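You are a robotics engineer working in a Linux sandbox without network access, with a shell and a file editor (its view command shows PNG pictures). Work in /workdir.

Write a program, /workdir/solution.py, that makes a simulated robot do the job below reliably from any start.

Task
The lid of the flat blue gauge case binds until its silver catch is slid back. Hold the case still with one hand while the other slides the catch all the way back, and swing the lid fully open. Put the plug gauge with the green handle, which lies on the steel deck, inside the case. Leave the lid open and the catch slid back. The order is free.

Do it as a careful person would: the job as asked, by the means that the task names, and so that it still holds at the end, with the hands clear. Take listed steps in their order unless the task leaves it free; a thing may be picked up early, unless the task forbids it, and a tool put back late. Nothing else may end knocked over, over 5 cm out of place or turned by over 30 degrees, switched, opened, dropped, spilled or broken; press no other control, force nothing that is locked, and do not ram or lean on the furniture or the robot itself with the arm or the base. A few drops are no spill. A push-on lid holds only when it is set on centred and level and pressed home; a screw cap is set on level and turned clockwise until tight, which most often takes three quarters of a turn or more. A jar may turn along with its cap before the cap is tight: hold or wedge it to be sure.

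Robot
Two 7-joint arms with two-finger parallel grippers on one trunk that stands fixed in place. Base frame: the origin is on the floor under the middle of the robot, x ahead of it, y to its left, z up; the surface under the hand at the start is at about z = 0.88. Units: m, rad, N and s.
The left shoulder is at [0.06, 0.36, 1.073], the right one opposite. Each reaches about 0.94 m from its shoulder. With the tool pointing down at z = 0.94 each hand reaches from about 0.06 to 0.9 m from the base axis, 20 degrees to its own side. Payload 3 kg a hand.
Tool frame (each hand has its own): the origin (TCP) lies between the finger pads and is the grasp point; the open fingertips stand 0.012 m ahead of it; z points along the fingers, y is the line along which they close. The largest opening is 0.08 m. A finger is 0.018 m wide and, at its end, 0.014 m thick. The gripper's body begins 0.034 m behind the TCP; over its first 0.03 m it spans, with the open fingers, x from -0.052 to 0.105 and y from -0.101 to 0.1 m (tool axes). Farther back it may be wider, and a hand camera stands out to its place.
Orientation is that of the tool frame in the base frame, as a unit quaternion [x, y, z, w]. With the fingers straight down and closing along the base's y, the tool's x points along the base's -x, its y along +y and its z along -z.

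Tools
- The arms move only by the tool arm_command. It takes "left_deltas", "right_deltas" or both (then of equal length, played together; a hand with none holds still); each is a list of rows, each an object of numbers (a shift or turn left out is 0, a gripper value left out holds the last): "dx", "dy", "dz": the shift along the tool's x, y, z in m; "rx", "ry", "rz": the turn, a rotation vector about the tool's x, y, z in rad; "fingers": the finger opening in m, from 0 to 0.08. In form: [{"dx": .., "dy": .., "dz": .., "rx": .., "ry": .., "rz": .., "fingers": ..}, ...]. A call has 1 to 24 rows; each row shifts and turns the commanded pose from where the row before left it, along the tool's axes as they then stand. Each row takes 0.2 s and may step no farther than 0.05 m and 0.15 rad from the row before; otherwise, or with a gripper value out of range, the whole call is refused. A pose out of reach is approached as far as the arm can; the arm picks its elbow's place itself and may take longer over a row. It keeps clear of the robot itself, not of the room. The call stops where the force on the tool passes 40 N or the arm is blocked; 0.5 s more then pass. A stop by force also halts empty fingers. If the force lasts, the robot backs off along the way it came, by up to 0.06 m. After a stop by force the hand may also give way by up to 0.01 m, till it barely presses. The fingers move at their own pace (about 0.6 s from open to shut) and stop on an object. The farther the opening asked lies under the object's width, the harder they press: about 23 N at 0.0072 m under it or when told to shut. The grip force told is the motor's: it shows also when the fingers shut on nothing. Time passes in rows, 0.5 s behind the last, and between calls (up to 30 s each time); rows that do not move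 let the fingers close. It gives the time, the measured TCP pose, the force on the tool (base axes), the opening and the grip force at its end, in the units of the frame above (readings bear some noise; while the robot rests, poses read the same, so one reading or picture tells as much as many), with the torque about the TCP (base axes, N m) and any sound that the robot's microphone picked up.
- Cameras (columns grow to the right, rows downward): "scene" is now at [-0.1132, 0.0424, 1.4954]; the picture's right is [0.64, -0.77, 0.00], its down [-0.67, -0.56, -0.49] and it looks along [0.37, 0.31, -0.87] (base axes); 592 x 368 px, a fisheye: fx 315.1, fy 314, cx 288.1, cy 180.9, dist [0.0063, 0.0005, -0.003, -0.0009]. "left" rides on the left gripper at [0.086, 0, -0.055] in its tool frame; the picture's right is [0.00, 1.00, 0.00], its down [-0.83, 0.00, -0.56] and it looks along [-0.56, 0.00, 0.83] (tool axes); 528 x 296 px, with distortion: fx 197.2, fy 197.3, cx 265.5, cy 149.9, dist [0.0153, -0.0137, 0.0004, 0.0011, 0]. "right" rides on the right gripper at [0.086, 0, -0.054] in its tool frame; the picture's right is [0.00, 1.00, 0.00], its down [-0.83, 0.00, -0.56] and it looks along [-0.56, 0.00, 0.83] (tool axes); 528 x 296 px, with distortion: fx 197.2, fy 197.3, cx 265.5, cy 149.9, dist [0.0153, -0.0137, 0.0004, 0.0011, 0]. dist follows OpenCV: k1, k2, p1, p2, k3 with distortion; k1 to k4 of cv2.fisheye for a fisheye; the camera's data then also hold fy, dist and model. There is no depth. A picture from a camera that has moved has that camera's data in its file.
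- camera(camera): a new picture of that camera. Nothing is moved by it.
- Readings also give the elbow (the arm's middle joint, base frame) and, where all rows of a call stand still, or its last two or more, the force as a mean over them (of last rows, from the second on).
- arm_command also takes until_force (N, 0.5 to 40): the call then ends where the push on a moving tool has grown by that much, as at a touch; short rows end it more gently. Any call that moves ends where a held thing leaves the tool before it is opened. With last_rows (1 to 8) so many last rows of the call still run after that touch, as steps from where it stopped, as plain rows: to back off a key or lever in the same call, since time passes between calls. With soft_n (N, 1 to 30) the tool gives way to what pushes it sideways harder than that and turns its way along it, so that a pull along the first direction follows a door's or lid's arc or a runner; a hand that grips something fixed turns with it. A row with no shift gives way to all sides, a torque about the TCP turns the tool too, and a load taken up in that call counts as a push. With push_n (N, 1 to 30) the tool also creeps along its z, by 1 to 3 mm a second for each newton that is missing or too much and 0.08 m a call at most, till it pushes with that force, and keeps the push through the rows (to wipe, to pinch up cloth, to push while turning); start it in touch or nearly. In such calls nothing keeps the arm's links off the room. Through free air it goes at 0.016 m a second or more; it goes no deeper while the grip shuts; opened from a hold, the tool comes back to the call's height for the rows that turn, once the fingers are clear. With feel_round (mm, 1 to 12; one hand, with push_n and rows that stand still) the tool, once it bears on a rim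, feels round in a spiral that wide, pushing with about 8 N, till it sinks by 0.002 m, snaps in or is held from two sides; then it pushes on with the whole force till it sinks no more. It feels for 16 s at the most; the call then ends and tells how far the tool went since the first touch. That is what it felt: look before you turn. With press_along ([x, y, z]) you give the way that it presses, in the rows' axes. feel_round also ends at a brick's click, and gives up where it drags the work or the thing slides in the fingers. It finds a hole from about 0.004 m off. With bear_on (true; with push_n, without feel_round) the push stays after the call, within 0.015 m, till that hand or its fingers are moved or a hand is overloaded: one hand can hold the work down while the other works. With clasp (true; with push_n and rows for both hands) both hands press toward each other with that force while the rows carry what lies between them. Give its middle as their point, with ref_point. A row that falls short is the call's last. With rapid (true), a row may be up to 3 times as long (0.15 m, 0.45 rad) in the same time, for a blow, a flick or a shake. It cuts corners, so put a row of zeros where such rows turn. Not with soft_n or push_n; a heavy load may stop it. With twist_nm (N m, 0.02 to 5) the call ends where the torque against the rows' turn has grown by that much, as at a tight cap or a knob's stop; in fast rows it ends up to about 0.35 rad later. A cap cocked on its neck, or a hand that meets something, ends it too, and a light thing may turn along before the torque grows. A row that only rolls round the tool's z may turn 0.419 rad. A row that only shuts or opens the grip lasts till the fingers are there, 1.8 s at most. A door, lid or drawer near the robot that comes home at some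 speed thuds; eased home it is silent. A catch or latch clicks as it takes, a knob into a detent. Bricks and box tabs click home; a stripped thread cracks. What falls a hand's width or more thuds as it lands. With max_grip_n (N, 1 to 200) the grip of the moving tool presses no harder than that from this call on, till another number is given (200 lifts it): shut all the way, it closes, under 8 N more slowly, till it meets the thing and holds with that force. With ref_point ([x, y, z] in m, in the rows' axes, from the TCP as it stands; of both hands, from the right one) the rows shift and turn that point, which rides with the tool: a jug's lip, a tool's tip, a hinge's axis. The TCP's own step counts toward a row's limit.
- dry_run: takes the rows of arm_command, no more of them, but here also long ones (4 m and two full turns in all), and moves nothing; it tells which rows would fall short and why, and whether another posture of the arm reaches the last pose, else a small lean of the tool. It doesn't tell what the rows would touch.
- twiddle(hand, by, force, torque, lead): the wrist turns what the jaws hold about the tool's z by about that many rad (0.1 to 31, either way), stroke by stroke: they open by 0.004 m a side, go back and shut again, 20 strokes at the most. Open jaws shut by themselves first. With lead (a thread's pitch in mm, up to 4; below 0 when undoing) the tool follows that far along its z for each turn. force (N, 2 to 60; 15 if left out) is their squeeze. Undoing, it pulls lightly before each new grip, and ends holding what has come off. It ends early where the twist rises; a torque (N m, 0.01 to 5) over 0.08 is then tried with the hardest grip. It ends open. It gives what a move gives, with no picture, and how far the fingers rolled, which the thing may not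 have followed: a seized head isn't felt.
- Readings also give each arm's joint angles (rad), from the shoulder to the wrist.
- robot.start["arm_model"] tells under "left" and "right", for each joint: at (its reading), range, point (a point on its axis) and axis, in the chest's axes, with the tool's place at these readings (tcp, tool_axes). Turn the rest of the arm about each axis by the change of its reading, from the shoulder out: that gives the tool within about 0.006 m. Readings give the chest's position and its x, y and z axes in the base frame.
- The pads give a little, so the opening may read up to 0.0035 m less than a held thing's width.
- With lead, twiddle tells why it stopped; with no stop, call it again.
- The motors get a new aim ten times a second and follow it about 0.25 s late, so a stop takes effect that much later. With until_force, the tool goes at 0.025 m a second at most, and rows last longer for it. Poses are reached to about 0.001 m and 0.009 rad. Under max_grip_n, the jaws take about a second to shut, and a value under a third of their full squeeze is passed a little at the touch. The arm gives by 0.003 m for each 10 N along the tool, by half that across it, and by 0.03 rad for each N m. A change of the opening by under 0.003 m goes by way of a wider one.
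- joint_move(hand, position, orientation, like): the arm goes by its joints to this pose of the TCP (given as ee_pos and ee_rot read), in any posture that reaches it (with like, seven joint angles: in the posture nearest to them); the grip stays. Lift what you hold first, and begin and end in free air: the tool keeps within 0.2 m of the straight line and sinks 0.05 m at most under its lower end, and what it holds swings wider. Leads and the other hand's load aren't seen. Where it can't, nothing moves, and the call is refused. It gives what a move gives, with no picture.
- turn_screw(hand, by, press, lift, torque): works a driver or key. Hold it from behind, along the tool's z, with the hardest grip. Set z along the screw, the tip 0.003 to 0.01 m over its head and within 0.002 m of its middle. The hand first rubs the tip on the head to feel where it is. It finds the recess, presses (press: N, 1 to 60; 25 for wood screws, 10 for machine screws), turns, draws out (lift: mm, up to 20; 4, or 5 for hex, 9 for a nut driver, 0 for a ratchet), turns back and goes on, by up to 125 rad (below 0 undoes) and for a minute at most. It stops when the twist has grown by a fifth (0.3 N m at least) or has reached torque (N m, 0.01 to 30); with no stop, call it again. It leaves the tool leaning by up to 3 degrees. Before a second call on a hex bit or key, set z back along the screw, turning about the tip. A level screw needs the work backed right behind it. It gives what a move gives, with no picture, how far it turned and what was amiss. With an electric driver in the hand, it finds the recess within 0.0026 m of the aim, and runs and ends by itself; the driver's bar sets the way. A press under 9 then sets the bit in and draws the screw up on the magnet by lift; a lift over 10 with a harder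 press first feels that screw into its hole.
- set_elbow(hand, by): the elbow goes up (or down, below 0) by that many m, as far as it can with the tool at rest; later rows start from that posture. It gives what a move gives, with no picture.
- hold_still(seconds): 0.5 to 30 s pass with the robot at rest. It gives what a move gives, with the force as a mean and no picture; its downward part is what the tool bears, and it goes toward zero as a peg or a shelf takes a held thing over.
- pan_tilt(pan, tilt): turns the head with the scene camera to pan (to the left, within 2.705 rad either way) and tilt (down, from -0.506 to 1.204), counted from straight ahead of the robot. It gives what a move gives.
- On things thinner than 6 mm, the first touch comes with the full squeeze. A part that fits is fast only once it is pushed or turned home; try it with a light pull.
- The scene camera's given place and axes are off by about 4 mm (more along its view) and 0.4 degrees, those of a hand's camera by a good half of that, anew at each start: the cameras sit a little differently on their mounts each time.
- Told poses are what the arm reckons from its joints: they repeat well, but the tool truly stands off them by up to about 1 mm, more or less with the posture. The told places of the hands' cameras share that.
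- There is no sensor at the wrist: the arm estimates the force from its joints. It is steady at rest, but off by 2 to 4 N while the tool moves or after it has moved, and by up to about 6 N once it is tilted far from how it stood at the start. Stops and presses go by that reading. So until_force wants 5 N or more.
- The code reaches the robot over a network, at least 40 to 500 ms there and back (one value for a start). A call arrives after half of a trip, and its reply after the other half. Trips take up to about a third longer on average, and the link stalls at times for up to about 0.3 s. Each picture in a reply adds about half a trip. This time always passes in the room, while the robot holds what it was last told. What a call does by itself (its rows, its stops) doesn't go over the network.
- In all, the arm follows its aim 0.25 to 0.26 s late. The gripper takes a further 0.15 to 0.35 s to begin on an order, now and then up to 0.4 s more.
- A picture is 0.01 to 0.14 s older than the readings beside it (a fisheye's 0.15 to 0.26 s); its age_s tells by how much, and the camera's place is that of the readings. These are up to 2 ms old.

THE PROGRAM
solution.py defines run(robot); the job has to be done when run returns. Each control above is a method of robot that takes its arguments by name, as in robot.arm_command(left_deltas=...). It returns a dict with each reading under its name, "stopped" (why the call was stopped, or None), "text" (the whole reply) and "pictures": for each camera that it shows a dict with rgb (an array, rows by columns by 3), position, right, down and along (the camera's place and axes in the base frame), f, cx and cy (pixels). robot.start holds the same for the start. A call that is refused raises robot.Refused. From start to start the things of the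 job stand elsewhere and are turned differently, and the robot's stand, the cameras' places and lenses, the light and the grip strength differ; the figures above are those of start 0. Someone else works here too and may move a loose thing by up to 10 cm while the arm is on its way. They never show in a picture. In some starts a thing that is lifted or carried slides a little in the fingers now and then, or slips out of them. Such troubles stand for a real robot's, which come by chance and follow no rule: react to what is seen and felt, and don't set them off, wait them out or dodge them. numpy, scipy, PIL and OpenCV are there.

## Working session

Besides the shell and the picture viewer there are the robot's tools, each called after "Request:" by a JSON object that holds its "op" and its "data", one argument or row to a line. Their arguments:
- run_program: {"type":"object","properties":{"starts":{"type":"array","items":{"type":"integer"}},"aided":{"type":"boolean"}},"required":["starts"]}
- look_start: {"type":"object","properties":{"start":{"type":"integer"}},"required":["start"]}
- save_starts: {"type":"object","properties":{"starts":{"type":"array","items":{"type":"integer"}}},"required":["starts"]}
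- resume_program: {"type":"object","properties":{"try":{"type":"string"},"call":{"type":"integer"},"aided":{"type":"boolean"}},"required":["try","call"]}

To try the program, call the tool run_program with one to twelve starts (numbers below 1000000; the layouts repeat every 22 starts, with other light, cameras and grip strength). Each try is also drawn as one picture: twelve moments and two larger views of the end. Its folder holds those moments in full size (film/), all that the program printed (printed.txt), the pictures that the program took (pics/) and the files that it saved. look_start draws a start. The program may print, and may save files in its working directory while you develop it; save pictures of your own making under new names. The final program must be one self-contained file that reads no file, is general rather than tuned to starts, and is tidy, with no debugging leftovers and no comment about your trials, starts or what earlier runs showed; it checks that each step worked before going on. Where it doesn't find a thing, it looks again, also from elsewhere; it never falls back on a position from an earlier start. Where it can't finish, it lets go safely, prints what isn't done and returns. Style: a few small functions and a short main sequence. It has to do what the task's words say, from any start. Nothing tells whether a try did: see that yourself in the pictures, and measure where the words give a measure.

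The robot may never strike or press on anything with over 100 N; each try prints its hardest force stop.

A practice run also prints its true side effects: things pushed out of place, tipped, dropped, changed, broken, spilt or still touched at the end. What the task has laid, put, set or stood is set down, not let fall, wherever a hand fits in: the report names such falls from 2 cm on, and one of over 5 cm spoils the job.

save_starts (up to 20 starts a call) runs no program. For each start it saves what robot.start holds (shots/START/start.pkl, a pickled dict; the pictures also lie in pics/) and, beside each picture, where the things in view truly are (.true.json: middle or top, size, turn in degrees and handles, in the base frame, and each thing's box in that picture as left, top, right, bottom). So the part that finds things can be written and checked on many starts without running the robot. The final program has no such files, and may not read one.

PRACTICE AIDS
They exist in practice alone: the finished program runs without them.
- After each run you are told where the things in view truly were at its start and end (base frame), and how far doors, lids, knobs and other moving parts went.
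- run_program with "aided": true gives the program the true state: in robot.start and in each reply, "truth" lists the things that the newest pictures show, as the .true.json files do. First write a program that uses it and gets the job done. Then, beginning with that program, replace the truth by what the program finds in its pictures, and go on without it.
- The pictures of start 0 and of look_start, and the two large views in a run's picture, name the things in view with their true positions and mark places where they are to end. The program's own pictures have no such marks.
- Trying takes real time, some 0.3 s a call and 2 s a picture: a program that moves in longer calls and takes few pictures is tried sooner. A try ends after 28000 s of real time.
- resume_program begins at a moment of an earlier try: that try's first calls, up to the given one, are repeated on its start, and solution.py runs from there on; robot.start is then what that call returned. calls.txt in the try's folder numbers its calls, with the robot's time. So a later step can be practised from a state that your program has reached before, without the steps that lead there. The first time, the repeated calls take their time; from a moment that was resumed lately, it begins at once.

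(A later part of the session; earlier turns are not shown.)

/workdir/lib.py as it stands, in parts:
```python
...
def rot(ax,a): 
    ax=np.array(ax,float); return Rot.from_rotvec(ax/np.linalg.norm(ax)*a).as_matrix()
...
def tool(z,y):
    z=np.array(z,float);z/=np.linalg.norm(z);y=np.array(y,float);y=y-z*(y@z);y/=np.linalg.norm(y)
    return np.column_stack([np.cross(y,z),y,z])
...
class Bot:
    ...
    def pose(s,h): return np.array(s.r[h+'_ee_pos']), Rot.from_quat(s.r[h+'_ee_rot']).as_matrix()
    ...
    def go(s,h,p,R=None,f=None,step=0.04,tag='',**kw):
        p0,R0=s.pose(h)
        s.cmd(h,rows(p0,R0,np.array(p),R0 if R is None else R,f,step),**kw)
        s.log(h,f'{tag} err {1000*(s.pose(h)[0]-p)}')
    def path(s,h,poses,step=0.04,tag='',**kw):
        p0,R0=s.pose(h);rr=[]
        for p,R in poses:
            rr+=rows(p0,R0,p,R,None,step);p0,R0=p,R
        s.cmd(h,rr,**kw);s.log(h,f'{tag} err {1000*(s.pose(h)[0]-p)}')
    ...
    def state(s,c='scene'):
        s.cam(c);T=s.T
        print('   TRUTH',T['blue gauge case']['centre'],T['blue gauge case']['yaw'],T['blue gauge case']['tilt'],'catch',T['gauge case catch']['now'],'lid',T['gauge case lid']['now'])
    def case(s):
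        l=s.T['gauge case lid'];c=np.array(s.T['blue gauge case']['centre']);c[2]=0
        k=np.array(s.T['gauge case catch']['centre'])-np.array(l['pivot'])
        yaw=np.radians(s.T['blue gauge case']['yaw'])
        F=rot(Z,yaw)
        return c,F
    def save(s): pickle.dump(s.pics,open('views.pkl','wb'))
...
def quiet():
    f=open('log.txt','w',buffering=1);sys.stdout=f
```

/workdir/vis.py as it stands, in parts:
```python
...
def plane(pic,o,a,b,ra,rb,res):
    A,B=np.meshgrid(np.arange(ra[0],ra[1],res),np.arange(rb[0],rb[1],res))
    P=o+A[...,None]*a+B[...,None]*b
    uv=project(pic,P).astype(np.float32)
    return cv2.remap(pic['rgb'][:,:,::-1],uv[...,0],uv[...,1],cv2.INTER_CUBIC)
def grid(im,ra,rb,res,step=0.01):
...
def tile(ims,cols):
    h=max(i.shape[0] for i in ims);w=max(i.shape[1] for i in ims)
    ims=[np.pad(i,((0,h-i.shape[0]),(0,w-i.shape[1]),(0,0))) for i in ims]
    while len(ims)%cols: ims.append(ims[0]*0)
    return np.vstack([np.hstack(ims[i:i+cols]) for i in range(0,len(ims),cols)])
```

View /workdir/pics/v.png

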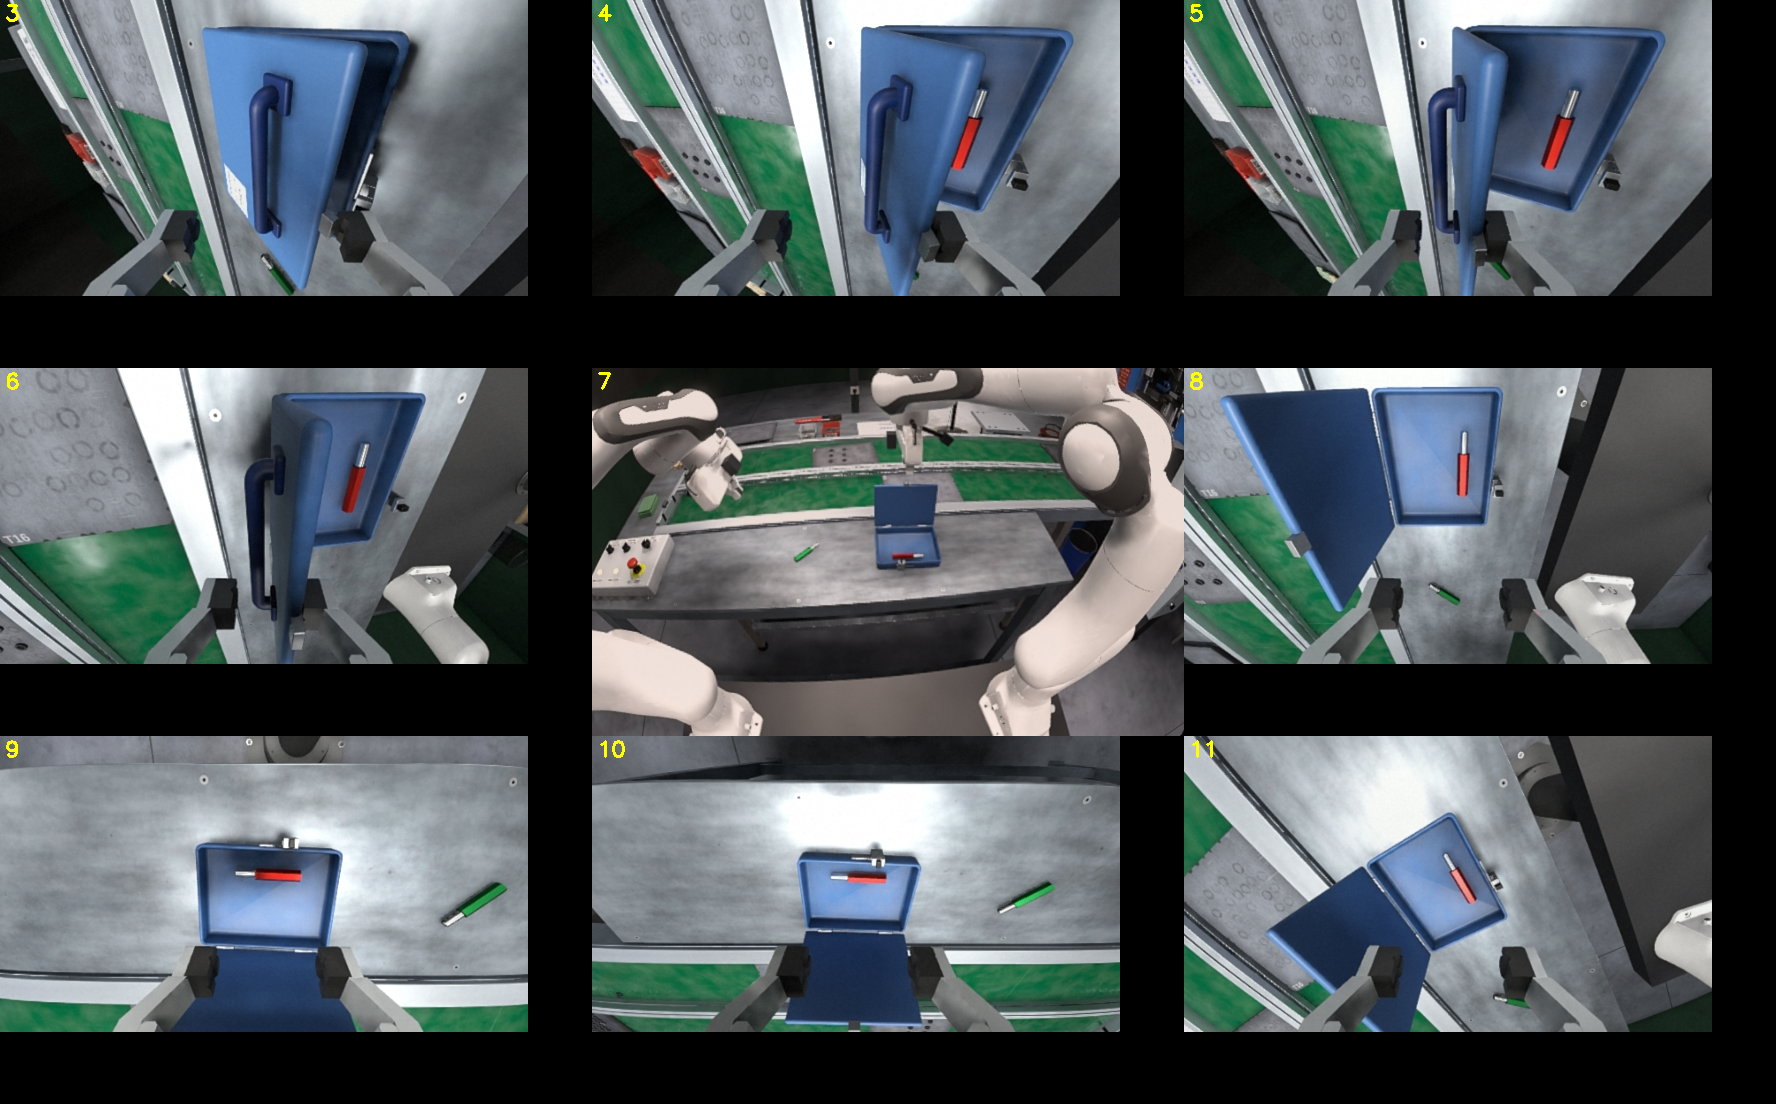

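```bash
cd /workdir; grep -n "PROBE" runs/011_start20/log.txt | cut -c60-220; grep -n "40" runs/011_start20/calls.txt | tail -5; python3 -c "
from vis import *
import pickle
P=pickle.load(open('runs/011_start20/views.pkl','rb'))
yaw=np.radians(177.);X=np.array([np.cos(yaw),np.sin(yaw),0]);Y=np.array([-X[1],X[0],0])
ims=[]
for i,z in ((9,0.908),(11,0.908),(8,0.908),(9,0.883),(11,0.883),(8,0.883)):
    ra=(-.095,.095);rb=(-.08,.085)
    ims.append(grid(plane(P[i],np.array([0.457,-0.129,z]),Y,X,ra,rb,0.00033),ra,rb,0.00033))
cv2.imwrite('pics/v2.png',tile(ims,3))
"
cat > solution.py <<'E'
import sys; sys.path.insert(0,'/workdir')
from lib import *
def run(robot):
    quiet();b=Bot(robot)
    b.go('right',np.array([0.35,-0.5,1.15]),D)
    b.state('scene')
    for (tau0,tau1,da,d0,top) in ((32,32,6,0.009,42),(32,32,3,0.009,42),(32,32,10.5,0.009,42),(32,42,6,0.009,42),(38,38,6,0.009,42),(26,26,6,0.010,42),(32,32,6,0.009,66),):
        c,F=b.case();X,Y=F[:,0],F[:,1]
        P=lambda x,y,z:c+F@np.array([x,y,z])
        H=P(-0.065,0,0.908)
        def onlid(a,p): return H+rot(-Y,np.radians(a))@(p-H)
        K=P(0.069,0.003,0.911)
        def hand(a,tau,d,w):
            tau=np.radians(tau)
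            zt=-np.cos(tau)*Z-np.sin(tau)*X; out=np.cos(tau)*X-np.sin(tau)*Z
            return onlid(a,K)-out*w/2+zt*(d-0.012),tool(zt,-X)
        w=0.07
        p,R=hand(0,tau0,d0,w)
        print('=====',tau0,tau1,da,d0)
        b.go('left',p+0.012*X+0.05*Z,R,w)
        b.go('left',p+0.012*X,R,w)
        b.go('left',p,R,step=0.005)
        b.state('left');print(b.r['left_joint angles'])
        f=lambda a:hand(a,np.interp(a,[0,12],[tau0,tau1]),d0,w)
        A=np.arange(da,top+0.1,da)
        b.path('left',[f(a) for a in A])
        b.state('left')
        if top>60: break
        b.path('left',[f(a) for a in np.r_[A[::-1][1:],0]]+[(p+0.012*X,R)])
        b.state('left')
    for a in (72,78):
        b.path('left',[f(a)]);b.state('left')
        p,R=b.pose('left');b.go('left',p+0.015*R[:,1]*np.sign(R[:,1]@X),step=0.003);b.state('left')
    b.save()
E
```

```text
, 0.8927] F [-2.5, 0.9, 2.0] w 0.0102 0.1 stop stopped in row 14 (right hand): the force on the tool passed its limit []
, 0.9075] F [-1.9, 1.0, 1.1] w 0.0 0.1 stop stopped in row 11 (right hand): the force on the tool changed by as mu []
, 0.8984] F [-2.3, -0.5, 1.7] w 0.0 0.1 stop stopped in row 13 (right hand): the force on the tool changed by as mu []
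36:36 40.4 s arm_command
37:37 40.6 s camera
40:40 45.3 s arm_command
```

View /workdir/pics/v2.png

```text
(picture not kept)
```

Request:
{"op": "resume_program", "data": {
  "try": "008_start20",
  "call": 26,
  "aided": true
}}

```text
start 20: the program ran to its end; ended at 105 s after 64 calls; force stops 0; side effects: none; picture: runs/012_start20/film.png
truly, at the start (base frame, m): blue gauge case middle [0.444, -0.129, 0.894], turned 178.0 degrees; gauge case catch middle [0.374, -0.126, 0.905], slid to 0.0 (shut 0.0, open 0.022); gauge case lid middle [0.443, -0.13, 0.913], turned to -0.0 degrees (shut 0.0, open 105.0); green plug gauge middle [0.47, 0.136, 0.887], turned -138.0 degrees; empty graphite tray middle [0.718, -0.22, 0.883], turned -180.0 degrees
truly, at the end (base frame, m): blue gauge case middle [0.486, -0.129, 0.894], turned 177.0 degrees; gauge case catch middle [0.418, -0.103, 0.905], slid to 0.022 (shut 0.0, open 0.022); gauge case lid middle [0.542, -0.133, 0.974], turned to 78.2 degrees (shut 0.0, open 105.0); green plug gauge middle [0.47, 0.136, 0.887], turned -138.0 degrees; red plug gauge middle [0.458, -0.127, 0.89], turned 177.0 degrees; empty graphite tray middle [0.718, -0.22, 0.883], turned -180.0 degrees
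truly, parts that move: gauge case catch slides from 0 (shut) to 22 (open) mm: 0 at the start, 0 to 22 on the way, 22 at the end; gauge case lid turns from 0 (shut) to 105 (open) degrees: -0 at the start, -0 to 78.2 on the way, 78.2 at the end; belt speed dial turns from -90 (shut) to 90 (open) degrees: 0 at the start, 0 to 0 on the way, 0 at the end; belt emergency stop slides from 0 (shut) to 8 (open) mm: 0 at the start, 0 to 0 on the way, 0 at the end
```

```bash
cd /workdir; cat $(ls -d runs/* | tail -1)/log.txt | grep -E "TRUTH|====|^\[|heard|arm can" | cut -c1-200
```

```text
   TRUTH [0.444, -0.128, 0.894] 177.0 0 catch 0.022 lid -0.0
===== 32 32 6 0.009
   TRUTH [0.446, -0.128, 0.894] 177.0 0 catch 0.022 lid 0.0
[0.248, 0.372, 0.812, 2.155, -1.211, 0.763, 0.305]
   TRUTH [0.448, -0.128, 0.894] 177.0 0 catch 0.022 lid 41.5
 err [ 0.3926  0.5269 -0.4913] left t 43.1 [0.3914, -0.1277, 0.9316] F [-3.3, 2.6, 0.8] w 0.0703 0.0 stop  ['heard: thud']
   TRUTH [0.449, -0.128, 0.894] 177.0 0 catch 0.022 lid -0.0
===== 32 32 3 0.009
   TRUTH [0.451, -0.128, 0.894] 177.0 0 catch 0.022 lid 0.4
[0.246, 0.375, 0.805, 2.149, -1.215, 0.759, 0.297]
   TRUTH [0.455, -0.129, 0.894] 177.0 0 catch 0.022 lid 40.7
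 err [-0.2074  0.1269 -0.5913] left t 55.3 [0.3958, -0.1281, 0.9315] F [-1.3, 1.5, -0.6] w 0.0703 0.0 stop  ['heard: thud']
   TRUTH [0.455, -0.129, 0.894] 177.0 0 catch 0.022 lid -0.0
===== 32 32 10.5 0.009
   TRUTH [0.458, -0.129, 0.894] 177.0 0 catch 0.022 lid -0.0
[0.25, 0.386, 0.791, 2.136, -1.22, 0.752, 0.281]
   TRUTH [0.461, -0.129, 0.894] 177.0 0 catch 0.022 lid 40.9
 err [-0.0074 -0.3731 -0.3913] left t 63.2 [0.402, -0.1296, 0.9317] F [-2.5, 2.1, 1.2] w 0.0703 0.1 stop  ['heard: thud']
   TRUTH [0.461, -0.129, 0.894] 177.0 0 catch 0.022 lid -0.0
===== 32 42 6 0.009
   TRUTH [0.463, -0.13, 0.894] 177.0 0 catch 0.022 lid 0.0
[0.257, 0.393, 0.78, 2.124, -1.215, 0.756, 0.274]
   TRUTH [0.465, -0.129, 0.894] 177.0 0 catch 0.022 lid 41.5
 err [0.1926 0.0269 0.9087] left t 72.4 [0.4082, -0.1292, 0.933] F [-2.4, 3.1, 2.3] w 0.0703 0.0 stop  ['heard: thud']
   TRUTH [0.466, -0.129, 0.894] 177.0 0 catch 0.022 lid -0.0
===== 38 38 6 0.009
   TRUTH [0.468, -0.129, 0.894] 177.0 0 catch 0.022 lid 0.0
[0.295, 0.377, 0.754, 2.136, -1.34, 0.785, 0.389]
   TRUTH [0.471, -0.129, 0.894] 177.0 0 catch 0.022 lid 41.4
 err [ 0.5479  0.6035 -0.4122] left t 81.5 [0.4112, -0.1285, 0.9345] F [-2.5, 2.7, 1.6] w 0.0703 0.1 stop  ['heard: thud']
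   TRUTH [0.471, -0.129, 0.894] 177.0 0 catch 0.022 lid -0.0
===== 26 26 6 0.01
   TRUTH [0.472, -0.129, 0.894] 177.0 0 catch 0.022 lid 0.1
[0.195, 0.44, 0.817, 2.086, -1.108, 0.749, 0.143]
   TRUTH [0.48, -0.129, 0.894] 177.0 0 catch 0.022 lid 40.2
 err [-0.2931 -0.4428 -1.0406] left t 90.5 [0.4202, -0.1298, 0.9271] F [-2.6, 2.6, -0.5] w 0.0703 0.2 stop  ['heard: thud']
   TRUTH [0.48, -0.129, 0.894] 177.0 0 catch 0.022 lid -0.0
===== 32 32 6 0.009
   TRUTH [0.482, -0.129, 0.894] 177.0 0 catch 0.022 lid -0.0
[0.248, 0.419, 0.764, 2.091, -1.225, 0.754, 0.25]
   TRUTH [0.486, -0.129, 0.894] 177.0 0 catch 0.022 lid 65.4
   TRUTH [0.486, -0.129, 0.894] 177.0 0 catch 0.022 lid 71.9
   TRUTH [0.486, -0.129, 0.894] 177.0 0 catch 0.022 lid 71.9
   TRUTH [0.486, -0.129, 0.894] 177.0 0 catch 0.022 lid 78.2
   TRUTH [0.486, -0.129, 0.894] 177.0 0 catch 0.022 lid 78.2
```

```bash
cd /workdir; ls; cat lib.py; echo ------; cat vis.py; echo ------; cat kin.py; echo -----; cat solution.py
```

```text
__pycache__
kin.py
lib.py
mont.py
pics
runs
sh.py
shots
solution.py
start0
tab.py
vis.py
import numpy as np, pickle, os, sys
from scipy.spatial.transform import Rotation as Rot
np.set_printoptions(precision=4,suppress=True,linewidth=160)
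D=np.diag([-1.,1,-1])
def rot(ax,a): 
    ax=np.array(ax,float); return Rot.from_rotvec(ax/np.linalg.norm(ax)*a).as_matrix()
Z=np.array([0,0,1.])
def tool(z,y):
    z=np.array(z,float);z/=np.linalg.norm(z);y=np.array(y,float);y=y-z*(y@z);y/=np.linalg.norm(y)
    return np.column_stack([np.cross(y,z),y,z])
def rows(p0,R0,p1,R1,f=None,step=0.04,turn=0.14):
    rv=Rot.from_matrix(R0.T@R1).as_rotvec()
    n=int(max(1,np.ceil(np.linalg.norm(p1-p0)/step),np.ceil(np.linalg.norm(rv)/turn)))
    out=[];R=R0
    for i in range(n):
        d=R.T@(p1-p0)/n
        row=dict(zip(['dx','dy','dz','rx','ry','rz'],map(float,[*d,*(rv/n)])))
        if f is not None: row['fingers']=f
        out.append(row);R=R@Rot.from_rotvec(rv/n).as_matrix()
    return out
class Bot:
    def __init__(s,robot):
        s.robot=robot;s.r=robot.start;s.pics=[];s.T={};s.upd(s.r)
    def upd(s,r):
        if 'left_ee_pos' in r: s.r=r
        for t in r.get('truth',[]): s.T[t['name']]=t
        return r
    def pose(s,h): return np.array(s.r[h+'_ee_pos']), Rot.from_quat(s.r[h+'_ee_rot']).as_matrix()
    def cmd(s,h,rr,**kw):
        for i in range(0,len(rr),24):
            r=s.upd(s.robot.arm_command(**{h+'_deltas':rr[i:i+24]},**kw))
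            if r['stopped']: break
        return r
    def log(s,h,tag=''):
        r=s.r
        print(tag,h,'t',r['time_s'],r[h+'_ee_pos'],'F',r[h+'_force'],'w',r[h+'_gripper_width'],r[h+'_grasp_force'],'stop',(r['stopped'] or '')[:70],[l[-110:] for l in r['text'].split('\n') if 'sound' in l or 'heard' in l or 'short' in l])
    def go(s,h,p,R=None,f=None,step=0.04,tag='',**kw):
        p0,R0=s.pose(h)
        s.cmd(h,rows(p0,R0,np.array(p),R0 if R is None else R,f,step),**kw)
        s.log(h,f'{tag} err {1000*(s.pose(h)[0]-p)}')
    def path(s,h,poses,step=0.04,tag='',**kw):
        p0,R0=s.pose(h);rr=[]
        for p,R in poses:
            rr+=rows(p0,R0,p,R,None,step);p0,R0=p,R
        s.cmd(h,rr,**kw);s.log(h,f'{tag} err {1000*(s.pose(h)[0]-p)}')
    def grip(s,h,f,**kw):
        s.cmd(h,[{'fingers':f}],**kw);s.log(h,'grip')
    def cam(s,c):
        q=s.upd(s.robot.camera(camera=c));s.pics.append(q['pictures'][c]);return q['pictures'][c]
    def state(s,c='scene'):
        s.cam(c);T=s.T
        print('   TRUTH',T['blue gauge case']['centre'],T['blue gauge case']['yaw'],T['blue gauge case']['tilt'],'catch',T['gauge case catch']['now'],'lid',T['gauge case lid']['now'])
    def case(s):
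        l=s.T['gauge case lid'];c=np.array(s.T['blue gauge case']['centre']);c[2]=0
        k=np.array(s.T['gauge case catch']['centre'])-np.array(l['pivot'])
        yaw=np.radians(s.T['blue gauge case']['yaw'])
        F=rot(Z,yaw)
        return c,F
    def save(s): pickle.dump(s.pics,open('views.pkl','wb'))
import atexit
def quiet():
    f=open('log.txt','w',buffering=1);sys.stdout=f
------
import numpy as np,cv2
def project(pic,P):
    P=np.asarray(P,float);d=P-np.asarray(pic['position'])
    x=d@pic['right'];y=d@pic['down'];z=d@pic['along']
    k=pic['dist']
    if pic['model']=='fisheye':
        r=np.hypot(x,y)+1e-12;t=np.arctan2(r,z);t2=t*t
        s=t*(1+k[0]*t2+k[1]*t2**2+k[2]*t2**3+k[3]*t2**4)/r
        u,v=x*s,y*s
    else:
        z=np.maximum(z,1e-6);a,b=x/z,y/z;r2=a*a+b*b
        s=1+k[0]*r2+k[1]*r2**2+k[4]*r2**3
        u=a*s+2*k[2]*a*b+k[3]*(r2+2*a*a);v=b*s+k[2]*(r2+2*b*b)+2*k[3]*a*b
    return np.stack([pic['cx']+pic['f']*u,pic['cy']+pic['fy']*v],-1)
def ray(pic,uv):
    K=np.array([[pic['f'],0,pic['cx']],[0,pic['fy'],pic['cy']],[0,0,1]])
    uv=np.asarray(uv,float).reshape(-1,1,2)
    if pic['model']=='fisheye': n=cv2.fisheye.undistortPoints(uv,K,np.array(pic['dist']))
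    else: n=cv2.undistortPoints(uv,K,np.array(pic['dist']))
    n=n.reshape(-1,2)
    d=n[:,:1]*pic['right']+n[:,1:]*pic['down']+pic['along']
    return d/np.linalg.norm(d,axis=1,keepdims=True)
def plane(pic,o,a,b,ra,rb,res):
    A,B=np.meshgrid(np.arange(ra[0],ra[1],res),np.arange(rb[0],rb[1],res))
    P=o+A[...,None]*a+B[...,None]*b
    uv=project(pic,P).astype(np.float32)
    return cv2.remap(pic['rgb'][:,:,::-1],uv[...,0],uv[...,1],cv2.INTER_CUBIC)
def grid(im,ra,rb,res,step=0.01):
    im=im.copy()
    for x in np.arange(np.ceil(ra[0]/step)*step,ra[1],step):
        i=int(round((x-ra[0])/res));cv2.line(im,(i,0),(i,8),(0,255,255),1);cv2.putText(im,str(int(round(x*1000))),(i-8,20),0,0.33,(0,255,255),1)
        for y in np.arange(np.ceil(rb[0]/step)*step,rb[1],step):
            cv2.circle(im,(i,int(round((y-rb[0])/res))),1,(0,0,255),-1)
    for y in np.arange(np.ceil(rb[0]/step)*step,rb[1],step):
        i=int(round((y-rb[0])/res));cv2.line(im,(0,i),(8,i),(0,255,255),1);cv2.putText(im,str(int(round(y*1000))),(10,i+4),0,0.33,(0,255,255),1)
    return im
def tile(ims,cols):
    h=max(i.shape[0] for i in ims);w=max(i.shape[1] for i in ims)
    ims=[np.pad(i,((0,h-i.shape[0]),(0,w-i.shape[1]),(0,0))) for i in ims]
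    while len(ims)%cols: ims.append(ims[0]*0)
    return np.vstack([np.hstack(ims[i:i+cols]) for i in range(0,len(ims),cols)])
------
import numpy as np
from scipy.spatial.transform import Rotation as Rot
def spin(v):
    a=np.linalg.norm(v)
    if a<1e-12: return np.eye(3)
    x,y,z=v/a;K=np.array([[0,-z,y],[z,0,-x],[-y,x,0]])
    return np.eye(3)+np.sin(a)*K+(1-np.cos(a))*K@K
class Kin:
    def __init__(s,start,h):
        m=start['arm_model'][h];o=np.array(start['chest position'])
        s.q0=np.array(m['at']);s.lim=np.array(m['range']);s.pt=np.array(m['point'])+o;s.ax=np.array(m['axis'])
        s.tcp=np.array(m['tcp'])+o;s.R=np.array(m['tool_axes']).T
    def fk(s,q):
        R=np.eye(3);t=np.zeros(3);P=[];A=[]
        for p,a,d in zip(s.pt,s.ax,q-s.q0):
            P.append(R@p+t);A.append(R@a);R=R@spin(a*d);t=P[-1]-R@p
        p=R@s.tcp+t;P=np.array(P);A=np.array(A)
        return p,R@s.R,np.vstack([np.cross(A,p-P).T,A.T]),P
    def ik(s,q,p,R,it=30,w=0.0):
        q=q.copy()
        for i in range(it):
            p1,R1,J,_=s.fk(q)
            e=np.r_[p-p1,Rot.from_matrix(R@R1.T).as_rotvec()]
            if np.abs(e).max()<1e-4 and w==0: break
            Ji=J.T@np.linalg.inv(J@J.T+1e-4*np.eye(6))
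            dq=Ji@e+w*(np.eye(7)-Ji@J)@(np.array([0,0,-q[2],0,-q[4],0,0]))
            q=np.clip(q+dq*min(1,0.3/np.abs(dq).max()),*s.lim.T)
        return q,np.abs(e).max()
-----
import sys; sys.path.insert(0,'/workdir')
from lib import *
def run(robot):
    quiet();b=Bot(robot)
    b.go('right',np.array([0.35,-0.5,1.15]),D)
    b.state('scene')
    for (tau0,tau1,da,d0,top) in ((32,32,6,0.009,42),(32,32,3,0.009,42),(32,32,10.5,0.009,42),(32,42,6,0.009,42),(38,38,6,0.009,42),(26,26,6,0.010,42),(32,32,6,0.009,66),):
        c,F=b.case();X,Y=F[:,0],F[:,1]
        P=lambda x,y,z:c+F@np.array([x,y,z])
        H=P(-0.065,0,0.908)
        def onlid(a,p): return H+rot(-Y,np.radians(a))@(p-H)
        K=P(0.069,0.003,0.911)
        def hand(a,tau,d,w):
            tau=np.radians(tau)
            zt=-np.cos(tau)*Z-np.sin(tau)*X; out=np.cos(tau)*X-np.sin(tau)*Z
            return onlid(a,K)-out*w/2+zt*(d-0.012),tool(zt,-X)
        w=0.07
        p,R=hand(0,tau0,d0,w)
        print('=====',tau0,tau1,da,d0)
        b.go('left',p+0.012*X+0.05*Z,R,w)
        b.go('left',p+0.012*X,R,w)
        b.go('left',p,R,step=0.005)
        b.state('left');print(b.r['left_joint angles'])
        f=lambda a:hand(a,np.interp(a,[0,12],[tau0,tau1]),d0,w)
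        A=np.arange(da,top+0.1,da)
        b.path('left',[f(a) for a in A])
        b.state('left')
        if top>60: break
        b.path('left',[f(a) for a in np.r_[A[::-1][1:],0]]+[(p+0.012*X,R)])
        b.state('left')
    for a in (72,78):
        b.path('left',[f(a)]);b.state('left')
        p,R=b.pose('left');b.go('left',p+0.015*R[:,1]*np.sign(R[:,1]@X),step=0.003);b.state('left')
    b.save()
```

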